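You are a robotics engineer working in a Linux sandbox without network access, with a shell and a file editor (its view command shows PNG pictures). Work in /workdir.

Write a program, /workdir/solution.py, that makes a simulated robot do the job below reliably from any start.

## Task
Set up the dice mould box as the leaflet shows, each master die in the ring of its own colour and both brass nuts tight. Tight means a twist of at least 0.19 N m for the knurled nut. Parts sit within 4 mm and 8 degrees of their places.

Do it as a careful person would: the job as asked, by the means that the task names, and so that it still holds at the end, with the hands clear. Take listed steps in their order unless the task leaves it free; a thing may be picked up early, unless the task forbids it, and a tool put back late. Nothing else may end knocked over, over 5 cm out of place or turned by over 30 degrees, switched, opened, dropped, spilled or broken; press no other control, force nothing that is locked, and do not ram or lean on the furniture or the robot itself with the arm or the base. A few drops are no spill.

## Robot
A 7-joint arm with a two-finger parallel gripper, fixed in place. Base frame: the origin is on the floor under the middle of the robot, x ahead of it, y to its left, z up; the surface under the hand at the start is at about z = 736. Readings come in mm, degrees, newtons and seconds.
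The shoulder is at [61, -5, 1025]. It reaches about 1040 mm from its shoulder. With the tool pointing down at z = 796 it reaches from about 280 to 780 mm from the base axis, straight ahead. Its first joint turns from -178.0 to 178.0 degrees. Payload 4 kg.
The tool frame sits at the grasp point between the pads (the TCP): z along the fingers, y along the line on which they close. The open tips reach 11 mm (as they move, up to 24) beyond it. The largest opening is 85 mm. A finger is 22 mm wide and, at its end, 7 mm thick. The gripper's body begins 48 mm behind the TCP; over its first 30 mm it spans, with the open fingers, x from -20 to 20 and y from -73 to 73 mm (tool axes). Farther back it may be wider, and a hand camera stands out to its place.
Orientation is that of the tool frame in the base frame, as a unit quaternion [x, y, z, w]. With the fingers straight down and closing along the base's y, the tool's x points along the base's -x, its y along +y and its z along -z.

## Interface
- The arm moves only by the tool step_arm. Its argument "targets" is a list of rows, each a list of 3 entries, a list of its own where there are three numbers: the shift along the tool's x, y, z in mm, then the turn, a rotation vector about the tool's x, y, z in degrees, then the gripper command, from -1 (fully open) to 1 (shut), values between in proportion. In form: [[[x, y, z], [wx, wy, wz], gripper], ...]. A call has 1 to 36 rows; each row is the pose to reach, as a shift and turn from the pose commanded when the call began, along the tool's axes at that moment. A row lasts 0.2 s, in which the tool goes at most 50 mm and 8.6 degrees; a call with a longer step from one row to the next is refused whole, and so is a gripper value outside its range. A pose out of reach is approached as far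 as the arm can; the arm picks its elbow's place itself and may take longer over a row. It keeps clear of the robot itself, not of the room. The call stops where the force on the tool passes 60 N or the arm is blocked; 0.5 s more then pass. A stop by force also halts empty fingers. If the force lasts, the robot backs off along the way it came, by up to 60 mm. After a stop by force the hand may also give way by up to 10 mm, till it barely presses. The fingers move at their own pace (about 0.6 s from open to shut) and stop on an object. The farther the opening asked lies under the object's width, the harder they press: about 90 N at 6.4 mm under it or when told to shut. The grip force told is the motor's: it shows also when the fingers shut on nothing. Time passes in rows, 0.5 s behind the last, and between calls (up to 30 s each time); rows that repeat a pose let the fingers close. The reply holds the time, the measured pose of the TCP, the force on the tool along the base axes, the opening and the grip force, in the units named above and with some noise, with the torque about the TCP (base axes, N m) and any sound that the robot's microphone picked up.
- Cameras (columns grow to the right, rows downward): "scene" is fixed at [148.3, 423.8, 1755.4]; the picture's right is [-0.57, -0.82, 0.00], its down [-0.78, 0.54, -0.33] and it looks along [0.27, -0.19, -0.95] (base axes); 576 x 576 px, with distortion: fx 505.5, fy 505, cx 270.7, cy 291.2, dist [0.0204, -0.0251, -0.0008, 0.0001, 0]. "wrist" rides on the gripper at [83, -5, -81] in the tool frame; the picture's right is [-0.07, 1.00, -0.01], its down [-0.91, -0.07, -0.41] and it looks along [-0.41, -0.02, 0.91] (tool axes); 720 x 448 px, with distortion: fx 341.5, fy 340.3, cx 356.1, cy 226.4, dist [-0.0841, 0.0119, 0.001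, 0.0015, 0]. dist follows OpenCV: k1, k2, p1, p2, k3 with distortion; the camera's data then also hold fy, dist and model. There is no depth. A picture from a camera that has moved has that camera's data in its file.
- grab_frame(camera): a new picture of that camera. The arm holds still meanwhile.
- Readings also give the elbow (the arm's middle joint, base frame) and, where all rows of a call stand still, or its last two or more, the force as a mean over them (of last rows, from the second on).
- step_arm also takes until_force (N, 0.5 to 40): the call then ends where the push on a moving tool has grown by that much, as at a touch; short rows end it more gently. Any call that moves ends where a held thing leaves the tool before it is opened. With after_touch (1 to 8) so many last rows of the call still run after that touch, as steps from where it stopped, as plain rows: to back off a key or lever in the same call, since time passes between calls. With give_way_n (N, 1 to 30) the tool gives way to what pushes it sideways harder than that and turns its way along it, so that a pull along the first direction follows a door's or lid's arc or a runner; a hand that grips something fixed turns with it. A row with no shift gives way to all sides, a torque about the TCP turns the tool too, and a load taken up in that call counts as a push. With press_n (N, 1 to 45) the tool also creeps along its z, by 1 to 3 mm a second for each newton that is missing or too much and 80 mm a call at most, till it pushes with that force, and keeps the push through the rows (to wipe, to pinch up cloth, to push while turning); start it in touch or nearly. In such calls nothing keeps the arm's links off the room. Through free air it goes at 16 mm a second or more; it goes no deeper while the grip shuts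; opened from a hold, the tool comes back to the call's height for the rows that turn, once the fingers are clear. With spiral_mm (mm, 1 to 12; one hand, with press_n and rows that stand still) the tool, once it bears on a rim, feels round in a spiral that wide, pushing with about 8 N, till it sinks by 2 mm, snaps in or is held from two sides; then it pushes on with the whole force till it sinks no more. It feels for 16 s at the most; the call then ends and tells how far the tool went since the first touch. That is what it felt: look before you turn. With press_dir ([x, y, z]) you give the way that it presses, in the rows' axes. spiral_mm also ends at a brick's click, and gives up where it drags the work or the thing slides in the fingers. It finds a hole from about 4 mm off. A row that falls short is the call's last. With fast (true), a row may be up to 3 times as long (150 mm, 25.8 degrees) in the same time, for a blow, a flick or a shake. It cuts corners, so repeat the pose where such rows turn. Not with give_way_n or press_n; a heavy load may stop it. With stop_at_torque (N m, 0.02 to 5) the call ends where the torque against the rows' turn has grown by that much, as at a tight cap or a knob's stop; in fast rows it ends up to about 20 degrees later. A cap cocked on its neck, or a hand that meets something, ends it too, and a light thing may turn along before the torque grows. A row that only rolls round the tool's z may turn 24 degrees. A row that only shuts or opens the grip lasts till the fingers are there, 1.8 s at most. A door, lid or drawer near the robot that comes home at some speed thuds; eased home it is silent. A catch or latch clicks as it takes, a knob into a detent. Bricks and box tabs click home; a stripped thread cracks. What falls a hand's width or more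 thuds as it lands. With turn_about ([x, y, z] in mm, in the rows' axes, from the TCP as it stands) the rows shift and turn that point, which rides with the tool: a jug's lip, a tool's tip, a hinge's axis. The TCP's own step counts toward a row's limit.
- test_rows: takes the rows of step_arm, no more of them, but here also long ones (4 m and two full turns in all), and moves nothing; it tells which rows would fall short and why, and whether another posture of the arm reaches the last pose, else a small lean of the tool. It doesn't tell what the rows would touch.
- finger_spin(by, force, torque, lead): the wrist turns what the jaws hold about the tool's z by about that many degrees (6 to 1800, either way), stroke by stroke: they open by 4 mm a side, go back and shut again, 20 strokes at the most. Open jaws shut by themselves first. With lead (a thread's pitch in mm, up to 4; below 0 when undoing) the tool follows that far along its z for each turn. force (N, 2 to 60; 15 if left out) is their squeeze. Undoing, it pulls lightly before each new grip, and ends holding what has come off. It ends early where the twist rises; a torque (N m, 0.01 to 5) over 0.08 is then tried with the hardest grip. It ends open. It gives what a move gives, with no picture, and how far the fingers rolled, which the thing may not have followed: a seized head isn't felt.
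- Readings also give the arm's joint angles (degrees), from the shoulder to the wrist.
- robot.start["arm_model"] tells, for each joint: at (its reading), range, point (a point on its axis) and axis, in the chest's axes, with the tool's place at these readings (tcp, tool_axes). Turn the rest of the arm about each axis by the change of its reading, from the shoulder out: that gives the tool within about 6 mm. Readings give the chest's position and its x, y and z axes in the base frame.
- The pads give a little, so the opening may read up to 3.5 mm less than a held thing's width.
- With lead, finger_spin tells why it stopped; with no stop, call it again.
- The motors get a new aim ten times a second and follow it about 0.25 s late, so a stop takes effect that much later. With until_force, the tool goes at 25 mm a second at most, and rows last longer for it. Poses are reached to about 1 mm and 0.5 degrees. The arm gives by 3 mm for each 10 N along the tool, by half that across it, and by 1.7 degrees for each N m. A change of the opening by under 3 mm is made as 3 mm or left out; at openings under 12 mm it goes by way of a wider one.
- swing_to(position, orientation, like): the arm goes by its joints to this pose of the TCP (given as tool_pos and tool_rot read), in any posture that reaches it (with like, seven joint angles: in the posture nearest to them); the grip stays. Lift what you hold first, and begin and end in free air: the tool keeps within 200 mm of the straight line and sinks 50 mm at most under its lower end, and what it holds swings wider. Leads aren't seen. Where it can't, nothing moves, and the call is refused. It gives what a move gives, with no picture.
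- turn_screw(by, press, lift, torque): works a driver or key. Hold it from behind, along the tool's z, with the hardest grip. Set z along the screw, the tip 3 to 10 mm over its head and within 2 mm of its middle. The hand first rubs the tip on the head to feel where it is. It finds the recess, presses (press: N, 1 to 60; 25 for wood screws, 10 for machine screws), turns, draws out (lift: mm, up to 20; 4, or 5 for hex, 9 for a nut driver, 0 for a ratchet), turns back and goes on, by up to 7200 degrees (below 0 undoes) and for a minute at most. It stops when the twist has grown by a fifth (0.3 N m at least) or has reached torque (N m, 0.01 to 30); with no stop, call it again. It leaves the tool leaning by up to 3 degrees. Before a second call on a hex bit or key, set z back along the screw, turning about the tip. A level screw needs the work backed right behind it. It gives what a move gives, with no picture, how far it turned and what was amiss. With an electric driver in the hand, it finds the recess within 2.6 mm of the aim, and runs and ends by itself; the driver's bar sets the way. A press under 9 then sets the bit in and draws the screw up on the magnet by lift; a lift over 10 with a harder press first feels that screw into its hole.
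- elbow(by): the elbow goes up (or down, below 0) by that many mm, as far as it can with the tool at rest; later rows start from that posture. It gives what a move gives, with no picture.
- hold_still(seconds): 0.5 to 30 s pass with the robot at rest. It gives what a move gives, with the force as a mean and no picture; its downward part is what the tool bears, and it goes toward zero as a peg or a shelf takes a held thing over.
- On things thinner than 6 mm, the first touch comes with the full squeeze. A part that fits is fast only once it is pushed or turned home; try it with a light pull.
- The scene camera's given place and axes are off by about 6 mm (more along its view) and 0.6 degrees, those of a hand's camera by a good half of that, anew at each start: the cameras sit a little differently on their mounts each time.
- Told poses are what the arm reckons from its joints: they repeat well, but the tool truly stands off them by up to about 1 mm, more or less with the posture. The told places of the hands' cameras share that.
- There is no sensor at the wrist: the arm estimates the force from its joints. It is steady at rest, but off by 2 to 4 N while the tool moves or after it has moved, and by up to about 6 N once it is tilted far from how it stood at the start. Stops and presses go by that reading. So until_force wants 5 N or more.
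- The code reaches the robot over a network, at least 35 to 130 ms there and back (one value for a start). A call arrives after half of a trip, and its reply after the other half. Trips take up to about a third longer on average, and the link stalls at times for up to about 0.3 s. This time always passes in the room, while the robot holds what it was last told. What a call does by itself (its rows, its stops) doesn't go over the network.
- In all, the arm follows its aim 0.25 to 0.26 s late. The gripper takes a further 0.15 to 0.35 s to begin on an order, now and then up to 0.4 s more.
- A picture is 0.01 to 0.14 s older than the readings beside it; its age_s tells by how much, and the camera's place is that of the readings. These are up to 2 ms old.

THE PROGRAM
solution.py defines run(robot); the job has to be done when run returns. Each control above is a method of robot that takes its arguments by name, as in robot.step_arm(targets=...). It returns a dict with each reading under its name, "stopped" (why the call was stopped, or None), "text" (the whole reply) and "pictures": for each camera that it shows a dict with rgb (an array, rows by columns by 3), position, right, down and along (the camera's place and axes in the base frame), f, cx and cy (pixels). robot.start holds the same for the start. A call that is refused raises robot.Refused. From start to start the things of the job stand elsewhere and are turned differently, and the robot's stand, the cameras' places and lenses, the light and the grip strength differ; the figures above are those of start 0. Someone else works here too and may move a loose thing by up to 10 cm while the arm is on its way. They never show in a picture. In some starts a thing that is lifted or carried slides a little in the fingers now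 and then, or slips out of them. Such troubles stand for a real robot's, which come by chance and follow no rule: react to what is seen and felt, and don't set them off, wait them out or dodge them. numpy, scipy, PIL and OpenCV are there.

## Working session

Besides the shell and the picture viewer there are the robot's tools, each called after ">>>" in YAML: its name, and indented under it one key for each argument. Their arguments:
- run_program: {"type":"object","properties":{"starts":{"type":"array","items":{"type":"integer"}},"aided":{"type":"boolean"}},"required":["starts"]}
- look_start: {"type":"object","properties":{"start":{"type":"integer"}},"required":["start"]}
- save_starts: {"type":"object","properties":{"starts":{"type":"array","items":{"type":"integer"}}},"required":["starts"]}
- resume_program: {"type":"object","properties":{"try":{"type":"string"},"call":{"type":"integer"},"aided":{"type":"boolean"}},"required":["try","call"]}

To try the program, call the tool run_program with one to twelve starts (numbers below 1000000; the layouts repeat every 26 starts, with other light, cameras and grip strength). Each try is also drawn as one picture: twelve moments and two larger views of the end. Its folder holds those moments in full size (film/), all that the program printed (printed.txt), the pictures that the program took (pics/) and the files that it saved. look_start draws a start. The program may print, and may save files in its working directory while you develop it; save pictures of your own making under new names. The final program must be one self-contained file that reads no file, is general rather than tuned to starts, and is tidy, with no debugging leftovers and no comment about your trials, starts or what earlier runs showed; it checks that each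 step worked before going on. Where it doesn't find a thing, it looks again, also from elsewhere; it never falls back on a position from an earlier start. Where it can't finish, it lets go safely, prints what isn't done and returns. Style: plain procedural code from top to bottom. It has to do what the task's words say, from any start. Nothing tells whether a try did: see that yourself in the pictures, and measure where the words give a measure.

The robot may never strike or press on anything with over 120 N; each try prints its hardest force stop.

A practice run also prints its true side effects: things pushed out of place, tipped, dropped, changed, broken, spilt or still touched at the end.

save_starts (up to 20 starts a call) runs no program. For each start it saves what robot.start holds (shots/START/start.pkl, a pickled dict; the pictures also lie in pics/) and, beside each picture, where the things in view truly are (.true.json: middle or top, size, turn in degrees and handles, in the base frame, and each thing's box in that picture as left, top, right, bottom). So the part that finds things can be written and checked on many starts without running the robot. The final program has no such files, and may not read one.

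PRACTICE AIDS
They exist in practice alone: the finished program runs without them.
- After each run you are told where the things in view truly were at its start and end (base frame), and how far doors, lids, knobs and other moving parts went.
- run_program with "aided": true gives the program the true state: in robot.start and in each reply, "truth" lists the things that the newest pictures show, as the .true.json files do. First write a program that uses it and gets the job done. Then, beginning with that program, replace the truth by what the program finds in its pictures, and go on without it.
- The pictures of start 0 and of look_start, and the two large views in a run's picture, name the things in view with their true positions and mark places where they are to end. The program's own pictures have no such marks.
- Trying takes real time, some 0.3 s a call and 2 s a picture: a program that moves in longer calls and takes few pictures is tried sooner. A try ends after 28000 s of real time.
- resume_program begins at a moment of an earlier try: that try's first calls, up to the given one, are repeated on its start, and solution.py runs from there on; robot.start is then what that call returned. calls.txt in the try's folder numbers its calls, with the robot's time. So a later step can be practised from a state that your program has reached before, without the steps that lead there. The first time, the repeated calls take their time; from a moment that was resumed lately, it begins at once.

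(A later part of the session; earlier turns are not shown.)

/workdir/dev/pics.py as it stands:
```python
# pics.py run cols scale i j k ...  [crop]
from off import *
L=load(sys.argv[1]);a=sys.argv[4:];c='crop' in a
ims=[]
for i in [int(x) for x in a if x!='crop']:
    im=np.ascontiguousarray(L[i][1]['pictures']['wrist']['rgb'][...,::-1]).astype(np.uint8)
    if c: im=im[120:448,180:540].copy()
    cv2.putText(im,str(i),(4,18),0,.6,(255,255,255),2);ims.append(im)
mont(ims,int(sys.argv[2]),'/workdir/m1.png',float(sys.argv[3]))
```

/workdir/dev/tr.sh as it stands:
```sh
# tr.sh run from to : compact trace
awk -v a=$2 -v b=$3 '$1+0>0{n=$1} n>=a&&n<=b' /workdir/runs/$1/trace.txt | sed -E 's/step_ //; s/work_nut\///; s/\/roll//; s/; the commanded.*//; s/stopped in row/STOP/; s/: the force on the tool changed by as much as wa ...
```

```bash
cd /workdir && grep -n '^## \(run\|tight\)' runs/022_start110/trace.txt; sh dev/tr.sh 022_start110 655 735 125 | grep -v 'wind_back\|grip_nut' | sed -E 's/ p [0-9.-]+ [0-9.-]+ / z /; s/(h [0-9.-]+) [0-9.-]+ [0-9.-]+/\1/'
```

```text
656 run_down {'sat': 0.35} z 833.7 h -115.0 F 1.0 -1.2 1.3 T 0.26 0.17 0.0 w 25.2 89.9
660 run_down {'sat': 0.35} z 832.4 h -114.7 F -0.6 -1.6 -0.5 T 0.31 -0.14 -0.04 w 23.6 89.6
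664 run_down {'sat': 0.35} z 832.0 h -92.8 F -1.8 -3.4 -0.2 T 0.45 -0.04 -0.12 w 25.2 89.3
668 tighten  z 832.0 h 173.1 F -3.8 -3.1 13.2 T 0.17 0.04 0.12 w 24.8 89.5
669 tighten {'sat': 0.28} z 831.2 h -84.8 F -3.8 -2.8 13.3 T 0.33 -0.22 0.02 w 24.8 89.4
670 tighten  z 831.0 h -84.7 F 0.7 0.6 -0.6 T 0.39 -0.34 0.03 w 24.8 89.4
674 tighten  z 831.2 h 173.2 F -1.1 -1.2 13.6 T 0.2 0.12 0.05 w 23.6 89.5
675 tighten {'sat': 0.28} z 830.3 h -84.7 F -1.0 0.6 12.2 T 0.06 0.11 0.01 w 23.6 89.8
676 tighten  z 830.1 h -84.7 F 0.6 1.5 -0.7 T 0.49 -0.09 -0.14 w 23.6 89.9
680 tighten  z 830.3 h 173.3 F -2.2 -2.3 14.1 T 0.2 0.13 -0.04 w 24.8 89.8
681 tighten {'sat': 0.28} z 829.4 h -84.7 F -2.3 -2.9 13.3 T 0.27 0.06 0.07 w 24.8 89.2
682 tighten  z 829.4 h -84.7 F -0.2 0.2 -0.2 T 0.44 -0.24 0.02 w 24.8 90.5
686 tighten  z 829.3 h 173.2 F -2.0 -3.2 14.4 T 0.1 0.38 0.11 w 25.2 89.1
687 tighten {'sat': 0.28} z 828.5 h -84.7 F -1.4 -1.4 13.8 T 0.1 0.28 0.12 w 25.2 90.0
688 tighten  z 828.4 h -84.7 F 1.3 1.5 -0.6 T 0.17 -0.06 0.11 w 25.2 89.4
692 tighten  z 828.6 h 172.9 F -3.3 -3.8 15.9 T 0.41 -0.17 -0.09 w 24.5 89.8
693 tighten {'sat': 0.28} z 827.7 h -14.7 F -1.5 -2.2 1.0 T 0.64 -0.18 0.01 w 23.6 89.5 STOP 25: the tor
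694 tighten  z 827.5 h -14.8 F -2.3 -3.1 15.3 T 0.37 0.14 0.08 w 23.6 89.9
695 tighten/bears_twist  z 827.5 h -17.1 F -2.7 -1.7 14.6 T 0.28 -0.02 0.13 w 23.6 89.6
696 tighten/bears_twist  z 827.5 h -19.2 F -1.1 -1.6 13.7 T 0.12 0.21 0.22 w 23.6 90.0
697 tighten/bears_twist  z 827.5 h -21.9 F -2.2 -1.8 13.6 T 0.08 -0.2 0.07 w 23.6 90.0
698 tighten/bears_twist  z 827.4 h -24.4 F -2.4 -1.7 14.8 T 0.19 0.09 0.05 w 23.6 90.2
# twists [0.13, 0.22, 0.07, 0.05]
699 tighten  z 827.5 h -24.6 F 1.5 1.1 2.5 T 0.15 -0.14 0.02 w 23.6 90.1
700 tighten  z 827.5 h -24.6 F -1.0 -0.8 14.9 T 0.12 0.01 -0.04 w 23.6 89.2
701 tighten {'sat': 0.28} z 827.3 h -28.8 F -1.4 -1.8 0.0 T 0.37 -0.1 -0.01 w 23.6 89.8 STOP 2: the torq
702 tighten  z 827.5 h -28.8 F -3.0 -2.6 12.6 T 0.24 0.11 -0.06 w 23.6 89.6
703 tighten/bears_twist  z 827.5 h -30.7 F -3.4 -2.2 13.8 T 0.18 -0.2 0.02 w 23.6 89.4
704 tighten/bears_twist  z 827.5 h -33.2 F -2.1 -1.9 13.6 T 0.23 0.05 -0.01 w 23.6 89.3
705 tighten/bears_twist  z 827.5 h -35.6 F -2.2 -2.6 13.3 T 0.27 0.04 0.09 w 23.1 89.8
706 tighten/bears_twist  z 827.5 h -38.2 F -1.8 -1.6 13.4 T -0.05 -0.12 0.16 w 23.1 89.5
# twists [0.02, -0.01, 0.09, 0.16]
707 tighten  z 827.6 h -38.4 F 1.6 1.0 0.0 T 0.21 -0.23 0.08 w 23.1 89.9
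708 tighten  z 827.6 h -38.6 F -2.2 -1.8 14.3 T -0.01 0.05 0.02 w 23.1 89.5
709 tighten {'sat': 0.28} z 827.6 h -39.6 F -1.6 0.0 1.6 T 0.27 -0.16 -0.1 w 23.1 89.7 STOP 2: the torqu
710 tighten  z 827.5 h -39.6 F -2.3 -0.3 14.2 T -0.13 0.27 -0.06 w 23.1 89.5
711 tighten/bears_twist  z 827.6 h -41.6 F -2.0 0.7 13.7 T -0.29 0.1 0.03 w 23.1 89.8
712 tighten/bears_twist  z 827.5 h -44.0 F -0.6 -0.5 14.0 T 0.08 0.23 0.19 w 23.1 89.5
713 tighten/bears_twist  z 827.5 h -46.7 F 1.4 -1.0 14.3 T 0.1 0.36 0.11 w 23.1 89.7
714 tighten/bears_twist  z 827.4 h -49.3 F 2.1 0.1 13.2 T -0.08 0.32 0.24 w 23.1 89.1
715 tighten/bears_twist  z 827.4 h -51.8 F 0.6 -1.7 14.2 T 0.16 0.14 0.18 w 23.1 89.6
716 tighten/bears_twist  z 827.4 h -54.1 F -0.4 -1.5 13.8 T -0.07 -0.04 0.12 w 23.1 89.7
717 tighten/bears_twist  z 827.4 h -56.7 F 1.0 -0.8 13.3 T 0.02 0.15 0.25 w 23.6 89.6
718 tighten/bears_twist  z 827.4 h -59.2 F 1.1 -0.7 12.3 T -0.26 -0.03 0.26 w 23.6 90.2
719 tighten/bears_twist  z 827.4 h -61.7 F 1.8 -0.5 11.6 T 0.11 0.19 0.37 w 23.6 89.0
720 tighten/bears_twist  z 827.4 h -64.0 F 1.6 -0.3 12.3 T 0.11 0.29 0.26 w 23.6 89.5
721 tighten/bears_twist  z 827.5 h -66.6 F 1.1 -1.7 12.0 T 0.12 0.1 0.33 w 23.6 89.7
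722 tighten/bears_twist  z 827.4 h -69.1 F 0.7 -0.5 12.8 T 0.0 0.06 0.35 w 23.6 90.1
723 tighten/bears_twist  z 827.4 h -71.6 F 0.1 0.7 12.2 T -0.21 -0.16 0.34 w 23.6 89.4
724 tighten/bears_twist  z 827.4 h -74.1 F 1.5 -0.8 12.2 T 0.15 0.12 0.29 w 23.6 89.9
725 tighten/bears_twist  z 827.4 h -76.3 F 0.0 -0.8 14.4 T 0.0 0.05 0.35 w 23.6 89.4
726 tighten/bears_twist  z 827.2 h -79.0 F 1.7 -1.8 12.7 T 0.16 0.38 0.42 w 23.6 89.3
727 tighten/bears_twist  z 827.3 h -81.6 F 0.7 0.1 12.4 T 0.41 0.29 0.3 w 23.6 89.8
728 tighten/bears_twist  z 827.3 h -83.8 F 1.4 0.3 11.7 T 0.23 0.41 0.32 w 23.6 89.8
729 tighten/bears_twist  z 827.3 h -86.7 F 1.1 -0.1 13.0 T 0.35 0.09 0.24 w 23.6 90.0
730 tighten/bears_twist  z 827.3 h -88.9 F 1.3 1.7 11.9 T 0.36 -0.04 0.39 w 23.6 89.5
731 tighten/bears_twist  z 827.3 h -91.2 F 0.7 -0.1 13.0 T 0.71 0.19 0.53 w 23.6 90.2
# twists OK [0.03, 0.19, 0.11, 0.24, 0.18, 0.12, 0.25, 0.26, 0.37, 0.26, 0.33, 0.35, 0.34, 0.29, 0.35, 0.42, 0.3, 0.32, 0.24,
732 tighten  z 827.2 h -91.5 F 2.5 3.8 0.9 T 0.41 0.13 0.34 w 23.6 90.1
# NOTE turned 2715.1315546447295 59.01568752698039
733 roll  z 827.1 h -91.6 F -1.9 0.8 13.4 T 0.33 0.16 0.25 w 23.6 89.4
734 roll  z 826.9 h 7.5 F 0.4 -0.3 12.1 T 0.37 -0.25 -0.04 w 23.6 89.7
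735 roll  z 826.8 h 8.0 F 2.7 0.0 -1.2 T 0.57 -0.33 0.11 w 23.6 90.4
```

View /workdir/runs/022_start110/film.png

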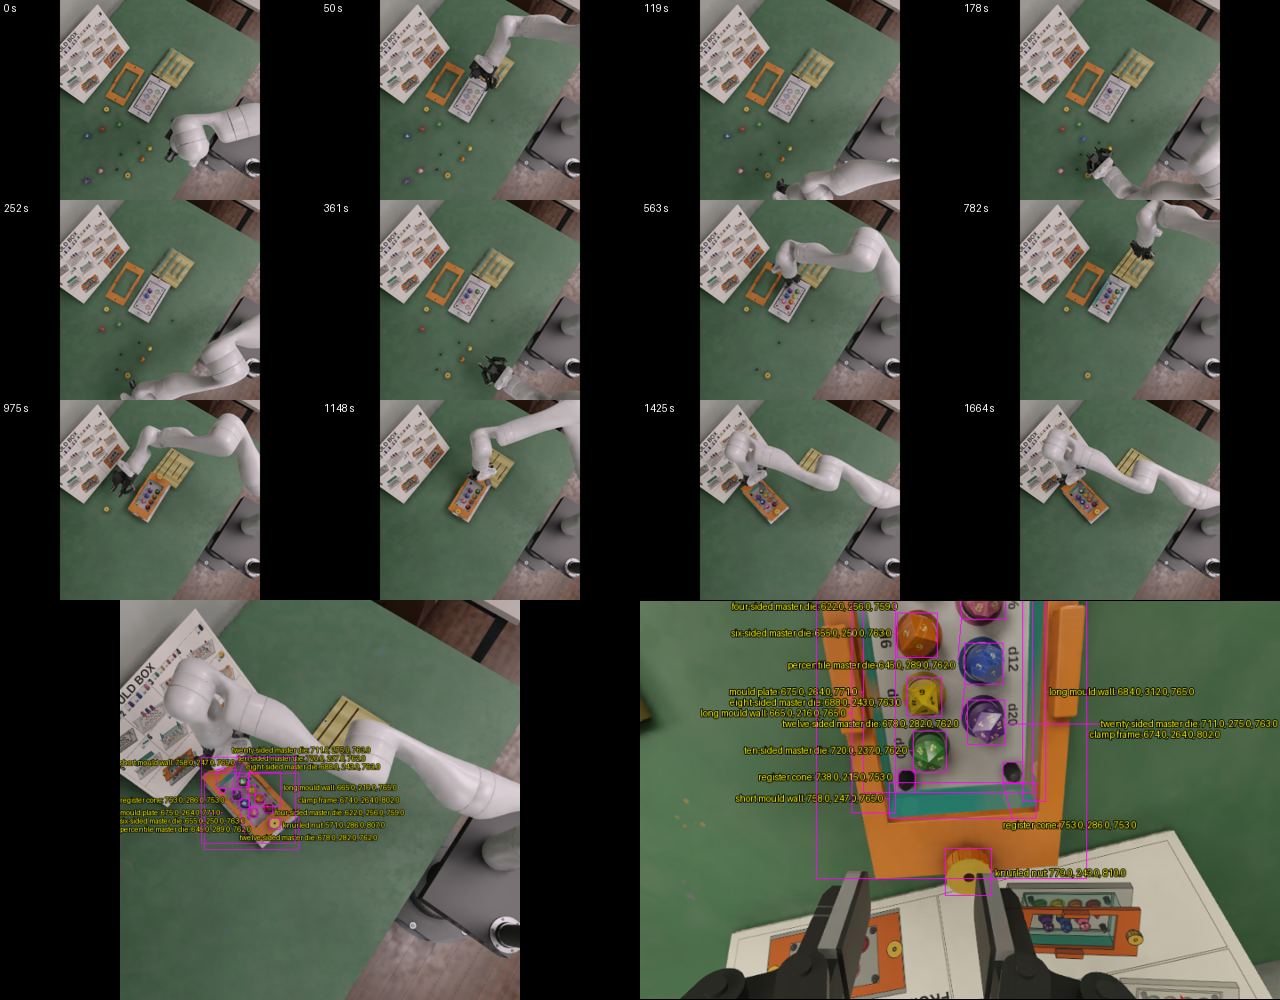

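```bash
cd /workdir && f(){ sh dev/tr.sh $1 $2 $3 175 | grep -E '^#|take/set_jaws|PIC.*take|STOP' | grep -v ' 0\.[0-9]$' | sed -E 's/ +/ /g; s/F [^w]*w/w/'; }; f 022_start108 446 506; echo; f 022_start106 745 880
```

```text
# frame [724.78 55.23 756.77 0. 0. 98.96 1.03] 0.9358974358974359
# plan frame 8.8 23.4 30.0 [550.7 137. 817.3] 459.4 [98.96 30. 0. ]
470 PIC 82 take
# frame [ 0.34 -0.51 -0.42 0. 0. 0.02 0. ] 0.9012345679012346
473 take/set_jaws p 670.4 42.5 784.9 h 98.8 30.1 0.0 w 12.4 29.9
# hold [-0.22 0.4 0.66 -0.24 0.92 -0.17 0. ] 0.8137254901960784
# plate [-0.08 -0.11 0.04 0.09] 1.0
481 lead_in/lower {'uf': 7} p 497.2 123.3 850.6 h 99.5 30.2 -0.0 w 12.4 30.0 STOP 24
# short -0.3 1 [-0.05 0.45 0.28]
# plate [-0.37 0.04 0.06 0.03] 0.99
## fitting a nut 813.8
# examine {'yellow': 0.5, 'nut': 0.91}
# locate nut [759.54 287.19 748.7 0. 0. 0. ] moved [-0.99 -0.66] fit [-0.99 -0.66] agree 0.91 share 0.35
# plan nut inf 
# plan nut 2.3 38.3 10.0 [692.9 213.4 748.6] 18.6 [22.32 10. 0. ]
498 PIC 88 rearrange/take
# locate nut [759.81 287.53 748.68 0. 0. 0. ] moved [0.27 0.34] fit [-0.43 -0.36] agree 0.91 share 0.53
501 rearrange/take/set_jaws p 757.2 286.4 777.2 h 22.4 9.9 -0.0 w 26.0 18.0
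505 rearrange/set_down p 693.4 214.0 847.2 h 19.2 11.3 -0.7 w 25.6 16.8 stops so far: 1, the hardest at 66 N STOP 4: the force on the tool pa
# SETBACK fitting a nut the arm did not get there

# examine {'yellow': 0.64, 'nut': 0.8}
# locate nut [ 442.37 -354.75 735.12 0. 50.58 329.56] moved [ 0.52 -0.23] fit [ 1.22 -0.23] agree 0.79 share 0.62
# plan nut 2.2 36.0 50.6 [ 445.7 -350.8 731.4] -102.3 [-30.44 0. 0. ]
752 PIC 138 rearrange/take
# locate nut [ 441.86 -354.63 735.36 0. 50.76 328.94] moved [-0.51 0.12] fit [-0.51 0.12] agree 0.91 share 0.56
755 rearrange/take/set_jaws p 452.7 -361.2 759.6 h -31.1 0.1 -0.1 w 23.7 55.0
760 rearrange/set_down/lower {'uf': 5} p 448.2 -341.1 756.0 h -102.3 50.5 -0.0 w 23.7 53.8 STOP 12
# examine {'yellow': 0.48, 'nut': 0.57}
# locate nut [ 452.91 -356.92 735.28 0. 44.53 131.94] moved [-1.31 0.73] fit [-1.31 0.73] agree 0.57 share 0.61
# plan nut 3.6 36.0 -39.5 [ 405.7 -310.8 731.4] -42.0 [-48.06 5. 0. ]
777 PIC 142 rearrange/take
# locate nut [ 457.07 -360.1 735.3 0. 48.01 135.1 ] moved [ 4.15 -3.18] fit [-0.05 -0.38] agree 0.35 share 0.30
# SETBACK fitting a nut it is not where it was seen
# examine {'yellow': 0.38, 'nut': 0.41}
# locate nut [ 420.9 -319.79 749.49 0. 180. 0. ] moved [-0.77 1.08] fit [-0.77 1.08] agree 0.41 share 0.30
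# examine {'yellow': 0.49, 'nut': 0.57}
# locate nut [ 452.98 -357.33 735.95 0. 47.04 131.82] moved [-1.22 0.55] fit [-1.22 0.55] agree 0.58 share 0.59
# plan nut 2.9 36.0 -37.0 [ 515.7 -280.8 731.4] -61.7 [-48.18 10. 0. ]
805 PIC 150 rearrange/take
# locate nut [ 451.74 -355.19 736.73 0. 28.25 136.02] moved [-1.23 2.14] fit [-1.93 2.14] agree 0.60 share 0.29
808 rearrange/take/set_jaws p 441.1 -344.9 759.8 h -44.0 10.0 0.0 w 25.3 71.4
813 rearrange/set_down/lower {'uf': 5} p 519.0 -287.1 762.0 h -61.5 -37.0 -0.1 w 25.3 71.3 STOP 11
# examine {'yellow': 0.65, 'nut': 0.81}
# locate nut [ 511.28 -274.31 735.08 0. 50.22 291.91] moved [ 1.04 -0.13] fit [ 1.04 -0.13] agree 0.81 share 0.64
# plan nut 2.6 36.0 50.2 [ 515.7 -270.8 731.4] -90.7 [-68.09 0. 0. ]
830 PIC 154 rearrange/take
# locate nut [ 511.33 -274.78 736.4 0. 50.36 292.51] moved [ 0.05 -0.47] fit [-0.65 -0.47] agree 0.91 share 0.62
833 rearrange/take/set_jaws p 515.7 -287.0 759.8 h -67.5 -0.1 -0.1 w 23.7 54.8
838 rearrange/set_down/lower {'uf': 5} p 515.8 -261.4 756.2 h -90.7 50.0 0.0 w 23.7 53.9 STOP 12
# examine {'yellow': 0.52, 'nut': 0.62}
# locate nut [ 522.98 -276.93 735.48 0. 45.55 135.78] moved [-0.95 0.96] fit [-0.95 0.96] agree 0.62 share 0.61
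# plan nut 2.5 36.0 -35.5 [ 475.7 -230.8 731.4] -29.1 [-44.22 10. 0. ]
855 PIC 158 rearrange/take
# locate nut [ 520.56 -273.79 735.9 0. 25.63 137.79] moved [-2.43 3.14] fit [-1.73 1.74] agree 0.77 share 0.71
858 rearrange/take/set_jaws p 509.2 -264.4 759.5 h -42.2 10.1 -0.2 w 24.0 48.7
863 rearrange/set_down/lower {'uf': 5} p 481.6 -234.1 763.0 h -29.2 -35.7 0.0 w 24.0 48.3 STOP 11
# examine {'yellow': 0.69, 'nut': 0.83}
# locate nut [ 470.46 -226.93 736.23 0. 52.33 325.84] moved [-1.55 -1.52] fit [-1.55 -2.22] agree 0.83 share 0.64
# plan nut 2.1 36.0 52.3 [ 535.7 -250.8 731.4] -87.8 [-34.16 0. 0. ]
880 PIC 162 rearrange/take
# locate nut [ 470.14 -227.37 736.48 0. 51.72 327.46] moved [-0.32 -0.43] fit [-0.32 -0.43] agree 0.91 share 0.59
```

View /workdir/runs/022_start108/film.png

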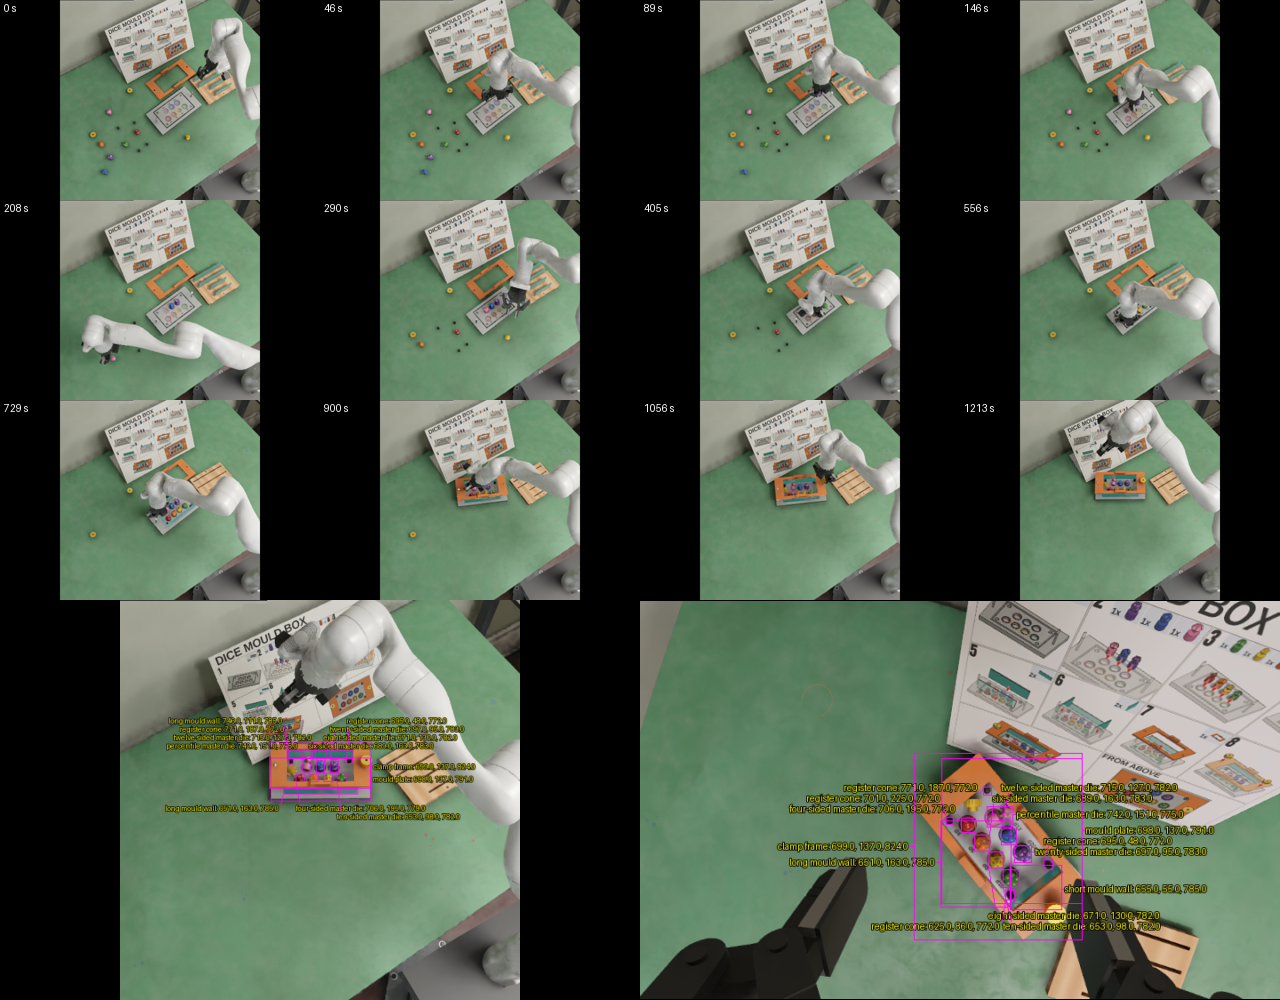

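```bash
cd /workdir && sh dev/tr.sh 022_start108 482 505 150 | grep -v '^#'; python3 dev/pics.py 022_start108 3 0.6 84 85 86 87 88
```

```text
482 release/set_jaws  p 497.3 123.3 850.5 h 99.5 30.9 -0.1 F 0.7 -1.0 1.0 T 0.14 0.1 -0.09 w 19.6 0.1
483 release/lift  p 496.2 122.7 905.6 h 99.5 30.9 0.0 F -1.2 -0.8 0.6 T -0.03 -0.05 -0.15 w 19.6 0.0
484 PIC 84 
485 swing choose/pick_out/examine  p 667.9 323.6 893.0 h -27.8 50.3 -0.1 F 0.0 -1.3 -0.2 T 0.22 -0.12 0.19 w 20.0 0.1
486 choose/pick_out/examine  p 667.9 323.7 883.9 h -27.6 50.3 -0.2 F -0.7 -3.3 2.0 T 0.5 0.36 0.4 w 20.0 0.0
487 PIC 85 choose/pick_out/examine
488 choose/pick_out/examine  p 668.3 323.8 893.9 h -27.8 50.3 -0.1 F 0.2 0.1 -0.1 T 0.12 0.08 -0.05 w 20.0 0.2
489 swing choose/pick_out/examine  p 739.5 194.2 893.7 h 72.2 50.3 -0.1 F -2.1 -0.7 1.9 T -0.07 -0.06 -0.34 w 20.0 0.0
490 choose/pick_out/examine  p 739.7 194.0 883.3 h 72.2 50.3 -0.1 F -0.5 -1.8 1.3 T 0.15 0.0 -0.22 w 20.0 0.1
491 PIC 86 choose/pick_out/examine
492 choose/pick_out/examine  p 739.2 194.1 893.8 h 72.2 50.3 -0.1 F -0.9 -1.2 -0.4 T 0.25 -0.22 -0.38 w 20.0 0.0
493 swing choose/pick_out/examine  p 728.5 264.8 906.7 h 22.6 25.7 0.1 F -1.3 -1.6 1.6 T 0.21 0.03 -0.05 w 20.0 0.0
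494 PIC 87 choose/pick_out/examine
495 rearrange/take/set_jaws  p 728.4 264.9 906.8 h 22.6 25.6 0.0 F -1.3 -1.6 1.5 T 0.2 0.03 -0.04 w 38.8 0.0
496 swing rearrange/take  p 748.9 282.4 893.5 h 22.6 10.4 -0.0 F -0.5 -1.0 1.3 T 0.07 -0.01 -0.05 w 38.8 0.0
497 rearrange/take  p 748.8 283.4 826.6 h 22.2 9.9 -0.2 F -0.9 -1.0 -0.2 T 0.12 0.03 0.02 w 38.8 0.0
498 PIC 88 rearrange/take
499 rearrange/take  p 751.2 283.8 812.6 h 22.2 9.8 -0.1 F 0.3 -1.3 2.0 T 0.18 0.25 0.1 w 38.8 0.1
500 rearrange/take {'uf': 9} p 756.9 286.4 776.7 h 22.2 9.8 -0.1 F -2.2 -1.0 0.1 T 0.16 -0.08 -0.05 w 38.8 0.1
501 rearrange/take/set_jaws  p 757.2 286.4 777.2 h 22.4 9.9 -0.0 F -1.8 -1.3 0.1 T 0.17 0.0 -0.01 w 26.0 18.0
502 rearrange/take/lift  p 756.8 286.1 797.3 h 22.4 9.9 -0.0 F -1.7 -1.3 -0.2 T 0.24 -0.13 0.01 w 26.0 18.0
503 rearrange/set_down  p 757.6 286.5 893.0 h 22.2 9.9 -0.0 F 0.1 -0.1 -1.0 T 0.05 0.07 -0.01 w 26.0 18.0
504 swing rearrange/set_down  p 690.4 212.3 893.6 h 18.8 10.0 0.3 F -0.2 -0.2 1.9 T 0.19 0.17 -0.02 w 26.0 17.7
505 rearrange/set_down  p 693.4 214.0 847.2 h 19.2 11.3 -0.7 F -3.7 -2.1 4.4 T 0.25 0.03 0.04 w 25.6 16.8 stops so far: 1, the hardest at 66 N STOP 4:
```

View /workdir/m1.png

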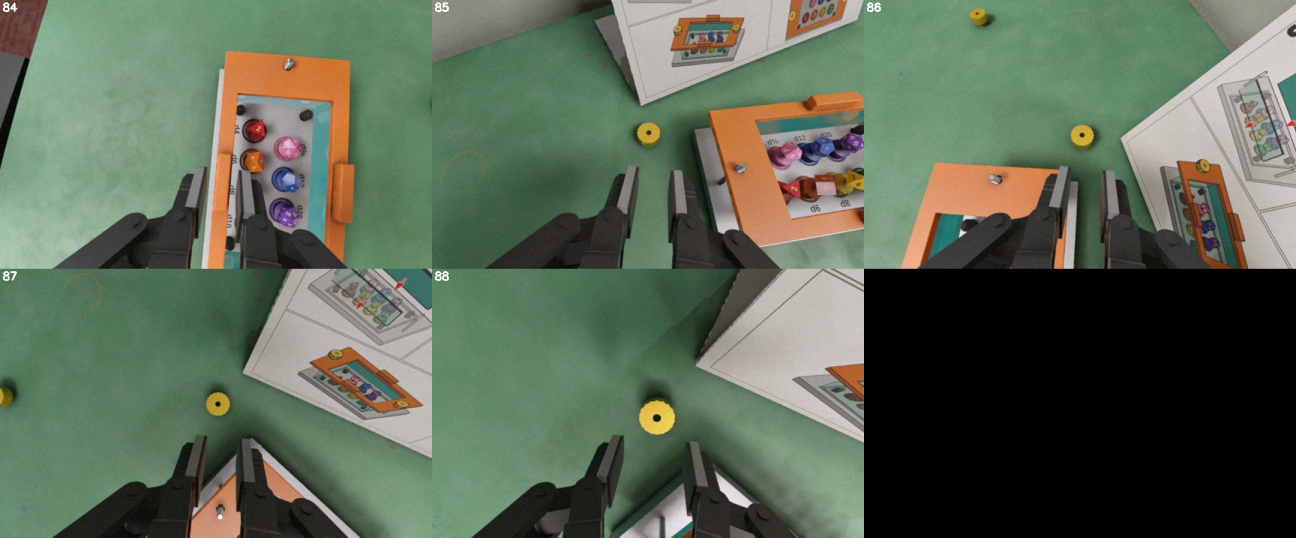

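```bash
cd /workdir && wc -l src/* && cat src/a_head.py src/b_motion.py
```

```text
   66 src/a_head.py
  251 src/b_motion.py
  297 src/c_camera.py
  334 src/d_find.py
  127 src/e_plan.py
  263 src/f_handle.py
  100 src/g_nuts.py
   46 src/z_run.py
 1484 total
"""Sets up the dice mould box: dice, register cones, walls, clamp frame, nuts.

Lengths are in mm and angles in degrees. The kit's measures are nominal; its
scale, all places and the hand camera's mounting error are measured on the spot.
A pose is [x, y, z, roll, pitch, yaw, scale].
"""
from contextlib import suppress
from functools import lru_cache
from itertools import product

import cv2
import numpy as np
from scipy.ndimage import gaussian_filter1d
from scipy.optimize import least_squares, linear_sum_assignment
from scipy.spatial import cKDTree
from scipy.spatial.transform import Rotation

UP = np.array([0.0, 0.0, 1.0])
arm = {}   # the last reading, the commanded pose and opening, what is held, the arm's measures
kit = {}   # what is known of the things on the table

# Half lengths and half widths, places on the plate, and heights.
PLATE = np.array([128.0, 68.0])
GROOVE = np.array([90.35, 52.4])
FRAME = np.array([126.0, 61.0])
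WINDOW = np.array([84.0, 46.0])
RACK = np.array([102.3, 85.0])
WALLS = {"long wall": np.array([92.5, 2.5]), "short wall": np.array([49.5, 2.5])}
SOCKETS = np.array([[36, 19], [0, 19], [-36, 19], [54, -20], [18, -20], [-18, -20], [-54, -20]], float)
CONE_HOLES = np.array([[77, 39], [-77, 39], [77, -39], [-77, -39]], float)
STUDS = np.array([[114, 0], [-114, 0]], float)
SLOTS = (("long wall", -63.0), ("long wall", -21.0), ("short wall", 21.0), ("short wall", 63.0))
PLATE_THICKNESS, RACK_THICKNESS, FRAME_THICKNESS = 18.0, 16.0, 8.0
STUD_HEIGHT, WALL_HEIGHT, FRAME_HEIGHT, SLOT_DEPTH = 66.0, 56.0, 54.0, 12.0

# The round parts: hue range and least saturation; radius and height along the body that is gripped and along the rest.
DICE = ("purple", "blue", "pink", "green", "yellow", "orange", "red")
HUES = {"purple": (248, 298, 0.3), "blue": (205, 246, 0.42), "pink": (300, 345, 0.22), "green": (72, 150, 0.3),
        "yellow": (34, 70, 0.4), "orange": (12, 35, 0.45), "red": (346, 371, 0.28), "nut": (34, 70, 0.4)}
PROFILES = {"die": (((9.5, 0), (11, 1.5), (11, 14)), ((3, 15), (9.5, 26), (9.5, 34), (3, 41))),
            "cone": (((5.4, 0), (6, 0.6), (6, 16), (3, 22)),),
            "nut": (((13.8, 8), (13.8, 19)), ((8, 0), (8, 8)))}
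HEIGHTS = {"purple": 43.0, "blue": 41.7, "pink": 40.5, "green": 40.5, "yellow": 42.5, "orange": 44.0, "red": 34.5,
           "cone": 22.0, "nut": 19.0}
COUNTS = {"die": 1, "cone": 4, "nut": 2}
LOOKALIKES = ("yellow", "nut")

# For each shape: its width in the jaws, the lines along which the pads can bear on it, how far to the side of these
# they may go, how far above its underside they stay while it is fitted, and how deep it goes into its seat.
WIDTHS = {"die": 22.0, "cone": 12.0, "nut": 26.5, "long wall": 5.0, "short wall": 5.0, "frame": 12.0}
HANDLES = {"die": [((0, 0, 0), (0, 0, 14))], "cone": [((0, 0, 0), (0, 0, 16))], "nut": [((0, 0, 8), (0, 0, 18.5))],
           "long wall": [((0, 0, 36), (0, 0, 56))], "short wall": [((0, 0, 36), (0, 0, 56))],
           "frame": [((0, y, 0), (0, y, 12)) for y in (-54, 54)]}
SHIFTS = {"die": (0,), "cone": (0,), "nut": (0,), "long wall": (14, 0, -14), "short wall": (19, -19), "frame": (0,)}
PAD_HEIGHTS = {"die": 5.0, "cone": 5.0, "nut": 8.5, "long wall": 36.0, "short wall": 38.0, "frame": 9.5}
SEAT_DEPTHS = {"die": 6.0, "cone": 6.0, "nut": 6.0, "long wall": 10.0, "short wall": 10.0, "frame": 20.0}

ROUGH_TABLE = 740.0    # the table's height till it is measured
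SHORTFALL = 2.8        # a part that is this near to the bottom of its seat is surely in it
CLEAR_HEIGHT = 145.0   # the tool travels this far above the table
STROKE = 288.0         # one turn of the wrist
TIGHT = 0.19           # N m


class Setback(Exception):
    """A step did not work out."""


# ---------------------------------------------------------------- poses and shapes

def wrap(angle, period=360):
    return (angle + period / 2) % period - period / 2


def turn(rotvec):
    return cv2.Rodrigues(np.radians(np.asarray(rotvec, float)))[0]


def along(heading):
    return turn([0, 0, heading])[:, 0]


def azimuth(vector):
    return np.degrees(np.arctan2(vector[1], vector[0]))


def axes_of(pose):
    return turn([0, 0, pose[5]]) @ turn([pose[3], pose[4], 0])


def pose_from(origin, axes):
    _, _, z, w = Rotation.from_matrix(axes).as_quat()
    yaw = wrap(2 * azimuth([w, z]))
    return np.r_[origin, Rotation.from_matrix(turn([0, 0, -yaw]) @ axes).as_rotvec(degrees=True)[:2], yaw, kit["scale"]]


def upright(pose):
    return axes_of(pose)[2, 2] > 0.95


def placed(pose, points):
    return np.asarray(points, float) * pose[6] @ axes_of(pose).T + pose[:3]


def on_plate(place):
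    """The pose of a place, [x, y, z, yaw], on the plate."""
    return np.r_[placed(kit["plate"], place[:3]), 0, 0, kit["plate"][5] + place[3], kit["scale"]]


def shape_of(kind):
    return "die" if kind in DICE else kind


def lookalikes(kind):
    return LOOKALIKES if kind in LOOKALIKES else (kind,)


def block(low, high, step=(5, 5, 14)):
    """Points that fill a box."""
    ticks = [np.linspace(a, b, int(np.ceil((b - a) / gap)) + 1) for a, b, gap in zip(low, high, step)]
    return np.stack(np.meshgrid(*ticks), -1).reshape(-1, 3)


def box_corners(low, high):
    return np.array([[x, y, z] for x in (low[0], high[0]) for y in (low[1], high[1]) for z in (low[2], high[2])], float)


def circle_edges(centre, radius, height=0.0, count=24):
    """Points along a circle and its outward normals, as rows of six."""
    angles = np.arange(count) * 2 * np.pi / count
    normals = np.c_[np.cos(angles), np.sin(angles), np.zeros(count)]
    return np.c_[normals * radius + [centre[0], centre[1], height], normals]


def rectangle_edges(half, step=4.0):
    xs, ys = (np.linspace(3 - size, size - 3, max(int(2 * size / step), 5)) for size in half)
    return np.array([[sign * half[0], y, 0, sign, 0, 0] for sign in (1, -1) for y in ys] +
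                    [[x, sign * half[1], 0, 0, sign, 0] for sign in (1, -1) for x in xs], float)


def turned_body(profile):
    return np.vstack([circle_edges((0, 0), radius, height, 48)[:, :3] for radius, height in profile])


@lru_cache(maxsize=None)
def pieces(kind):
    """A part as convex clouds of points. Its origin is the middle of its underside, or of the frame's top face."""
    if kind in WALLS:
        return [block((*-WALLS[kind], 0), (*WALLS[kind], WALL_HEIGHT))]
    if kind == "frame":
        half = [block((WINDOW[0], -FRAME[1], -FRAME_THICKNESS), (*FRAME, 0)),
                block((-WINDOW[0], WINDOW[1], -FRAME_THICKNESS), (WINDOW[0], FRAME[1], 0)), block((-25, 48, 0), (25, 60, 12))]
        return half + [piece * [-1, -1, 1] for piece in half]
    return [turned_body(profile) for profile in PROFILES[shape_of(kind)]]


def body(kind, pose):
    return placed(pose, np.vstack(pieces(kind)))


# ---------------------------------------------------------------- the arm

def hand(heading, tilt=0.0):
    """Tool axes with the camera on the side of heading and the fingers swung that way by tilt."""
    return turn([0, 0, heading]) @ turn([0, -tilt, 0]) @ np.diag([1.0, -1.0, -1.0])


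def heading_of(axes):
    return azimuth(axes[:, 1]) + 90


def bearing(point):
    return azimuth(point[:3] - arm["shoulder"])


def tool_pose():
    reading = arm["reading"]
    return np.array(reading["tool_pos"], float), Rotation.from_quat(reading["tool_rot"]).as_matrix()


def tip_reach(opening):
    """How far the finger tips stand beyond the TCP."""
    return np.sqrt(57.0 ** 2 - (opening / 2 - 6) ** 2) - 33


def hand_boxes(opening):
    """Boxes round the fingers (the first six), the gripper's body and the camera, in tool axes."""
    tip, half = tip_reach(opening), opening / 2
    boxes = []
    for width, inner, outer, front, back in ((11, 0, 7.5, 0, 38), (8, 0, 14, 9, 46), (20, -4, 33, 46, 75)):
        boxes.append(([-width, half + inner, tip - back], [width, half + outer, tip - front]))
        boxes.append(([-width, -half - outer, tip - back], [width, -half - inner, tip - front]))
    boxes += [([-20, -73, -78], [20, 73, -48]), ([-48, -65, -260], [48, 65, -70]), ([40, -35, -150], [112, 35, -65])]
    return np.array(boxes, float)


def learn_arm(start):
    model = start["arm_model"]
    points = np.array(model["point"]) + start["chest position"]
    chain = np.array([points[1], points[3], points[5], np.add(model["tcp"], start["chest position"])])
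    arm.update(reading=start, opening=85.0, held=None, mount_error=np.zeros(6), mount_doubt=6.0, balance=np.ones(3),
               limits=np.array(model["range"]), shoulder=np.r_[points[0, :2], points[1, 2]],
               links=np.linalg.norm(np.diff(chain, axis=0), axis=1))
    arm["aim"] = position, axes = tool_pose()
    picture = start["pictures"]["wrist"]
    arm["focal"] = picture["f"]
    arm["camera"] = axes.T @ (picture["position"] - position)
    arm["camera_axes"] = axes.T @ np.array([picture["right"], picture["down"], picture["along"]]).T


def posture(position, axes, spare=8):
    """Elbow-up joint angles for a tool pose, or None if it is out of easy reach."""
    upper, fore, palm = arm["links"]
    wrist = position - palm * axes[:, 2]
    offset = wrist - arm["shoulder"]
    span = np.linalg.norm(offset)
    if not abs(upper - fore) + spare < span < upper + fore - spare:
        return None
    elbow = np.arccos((span ** 2 - upper ** 2 - fore ** 2) / (2 * upper * fore))
    lean = np.arccos(offset[2] / span) - np.arctan2(fore * np.sin(elbow), upper + fore * np.cos(elbow))
    forearm = turn([0, 0, bearing(wrist)]) @ turn([0, np.degrees(lean + elbow), 0])
    rest = forearm.T @ axes @ turn([0, 0, 180])
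    joints = np.r_[bearing(wrist), np.degrees([lean, 0, elbow, -np.arctan2(rest[1, 2], rest[0, 2]),
                                               np.arccos(rest[2, 2]), -np.arctan2(rest[2, 1], -rest[2, 0])])]
    inside = (joints > arm["limits"][:, 0] + spare / 2) & (joints < arm["limits"][:, 1] - spare / 2)
    return joints if inside.all() and joints[5] > spare + 4 and abs(joints[6]) < 168 - spare else None


def take_reading(reading, aim):
    """Note the reply to a move; True if the move reached its aim."""
    arm["reading"] = reading
    arrived = not reading["stopped"] and "out of reach" not in reading["text"]
    arm["aim"] = aim if arrived else tool_pose()
    if arm["held"] and reading["gripper_width"] < arm["held"]["width"] - 3 and \
            (reading["grip_force"] < 5 or reading["gripper_width"] < 2):
        kit["doubtful"].append(held_pose()[:3])
        arm["held"] = None
        raise Setback("it slipped out of the fingers")
    return arrived


def held_pose():
    position, axes = tool_pose()
    return pose_from(position + axes @ arm["held"]["origin"], axes @ arm["held"]["axes"])


def step(robot, moves, **options):
    """One step_arm call with these shifts and turns along the tool's axes; True if it ran to its end."""
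    position, axes = arm["aim"]
    grip = float(np.clip(1 - arm["opening"] / 42.5, -1, 1))
    rows = [[shift.tolist(), twist.tolist(), grip] for shift, twist in np.array(moves, float)]
    return take_reading(robot.step_arm(targets=rows, **options), (position + axes @ rows[-1][0], axes @ turn(rows[-1][1])))


def glide(robot, position, axes=None, pace=30.0, **options):
    """Straight move, by pace mm a row; True if it ran to its end."""
    while True:
        origin, old_axes = arm["aim"]
        shift = old_axes.T @ (position - origin)
        twist = np.zeros(3) if axes is None else Rotation.from_matrix(old_axes.T @ axes).as_rotvec(degrees=True)
        count = int(max(np.linalg.norm(shift) / pace, np.linalg.norm(twist) / 8)) + 1
        arrived = step(robot, [(shift * row / count, twist * row / count) for row in range(1, min(count, 36) + 1)], **options)
        if count <= 36 or not arrived:
            return arrived


def lower(robot, height, force, pace):
    """Go straight down to this height or till the tool meets something; returns the height that it got to."""
    position, axes = arm["aim"]
    glide(robot, np.r_[position[:2], height], pace=pace, until_force=force)
    arm["aim"] = np.r_[position[:2], arm["aim"][0][2]], axes
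    return tool_pose()[0][2]


def lift(robot, by, pace=20.0):
    glide(robot, arm["aim"][0] + UP * by, pace=pace)


def roll(robot, angle, sink=0.0, pace=23.0, **options):
    """Turn about the tool's own axis (clockwise from above) and sink along it; True if it ran to its end."""
    parts = np.linspace(0, 1, int(abs(angle) / pace) + 2)[1:]
    return step(robot, [(UP * sink * part, UP * angle * part) for part in parts], **options)


def set_jaws(robot, opening):
    arm["opening"] = max(opening, 0.0)
    roll(robot, 0)
    return arm["reading"]["gripper_width"]


def swing(robot, position, axes):
    """Move by the joints into the elbow-up posture, or else in a straight line."""
    joints = posture(position, axes, 2)
    if joints is not None:
        with suppress(robot.Refused):
            return take_reading(robot.swing_to(position=position.tolist(), like=joints.tolist(),
                                               orientation=Rotation.from_matrix(axes).as_quat().tolist()), (position, axes))
    say('# REFUSED swing', joints)
    return glide(robot, position, axes)


def raised(position, axes, level):
    """The place above position at that level, drawn in as far as the reach demands."""
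    above = np.r_[position[:2], max(position[2], level)]
    inward = -along(bearing(position))
    return next((above + inward * shift for shift in range(0, 200, 5) if posture(above + inward * shift, axes, 4) is not None), above)


def travel(robot, position, axes):
    """Go up clear of everything on the table, across, and down to the pose."""
    level = kit["table"] + CLEAR_HEIGHT + (30 if arm["held"] and arm["held"]["part"]["kind"] in WALLS else 0)
    start, old_axes = arm["aim"]
    above = raised(position, axes, level)
    arrived = start[2] > level - 5 or glide(robot, raised(start, old_axes, level))
    arrived = arrived and swing(robot, above, axes)
    if not (arrived and (np.allclose(above, position) or glide(robot, position, axes))):
        raise Setback("the arm did not get there")
```

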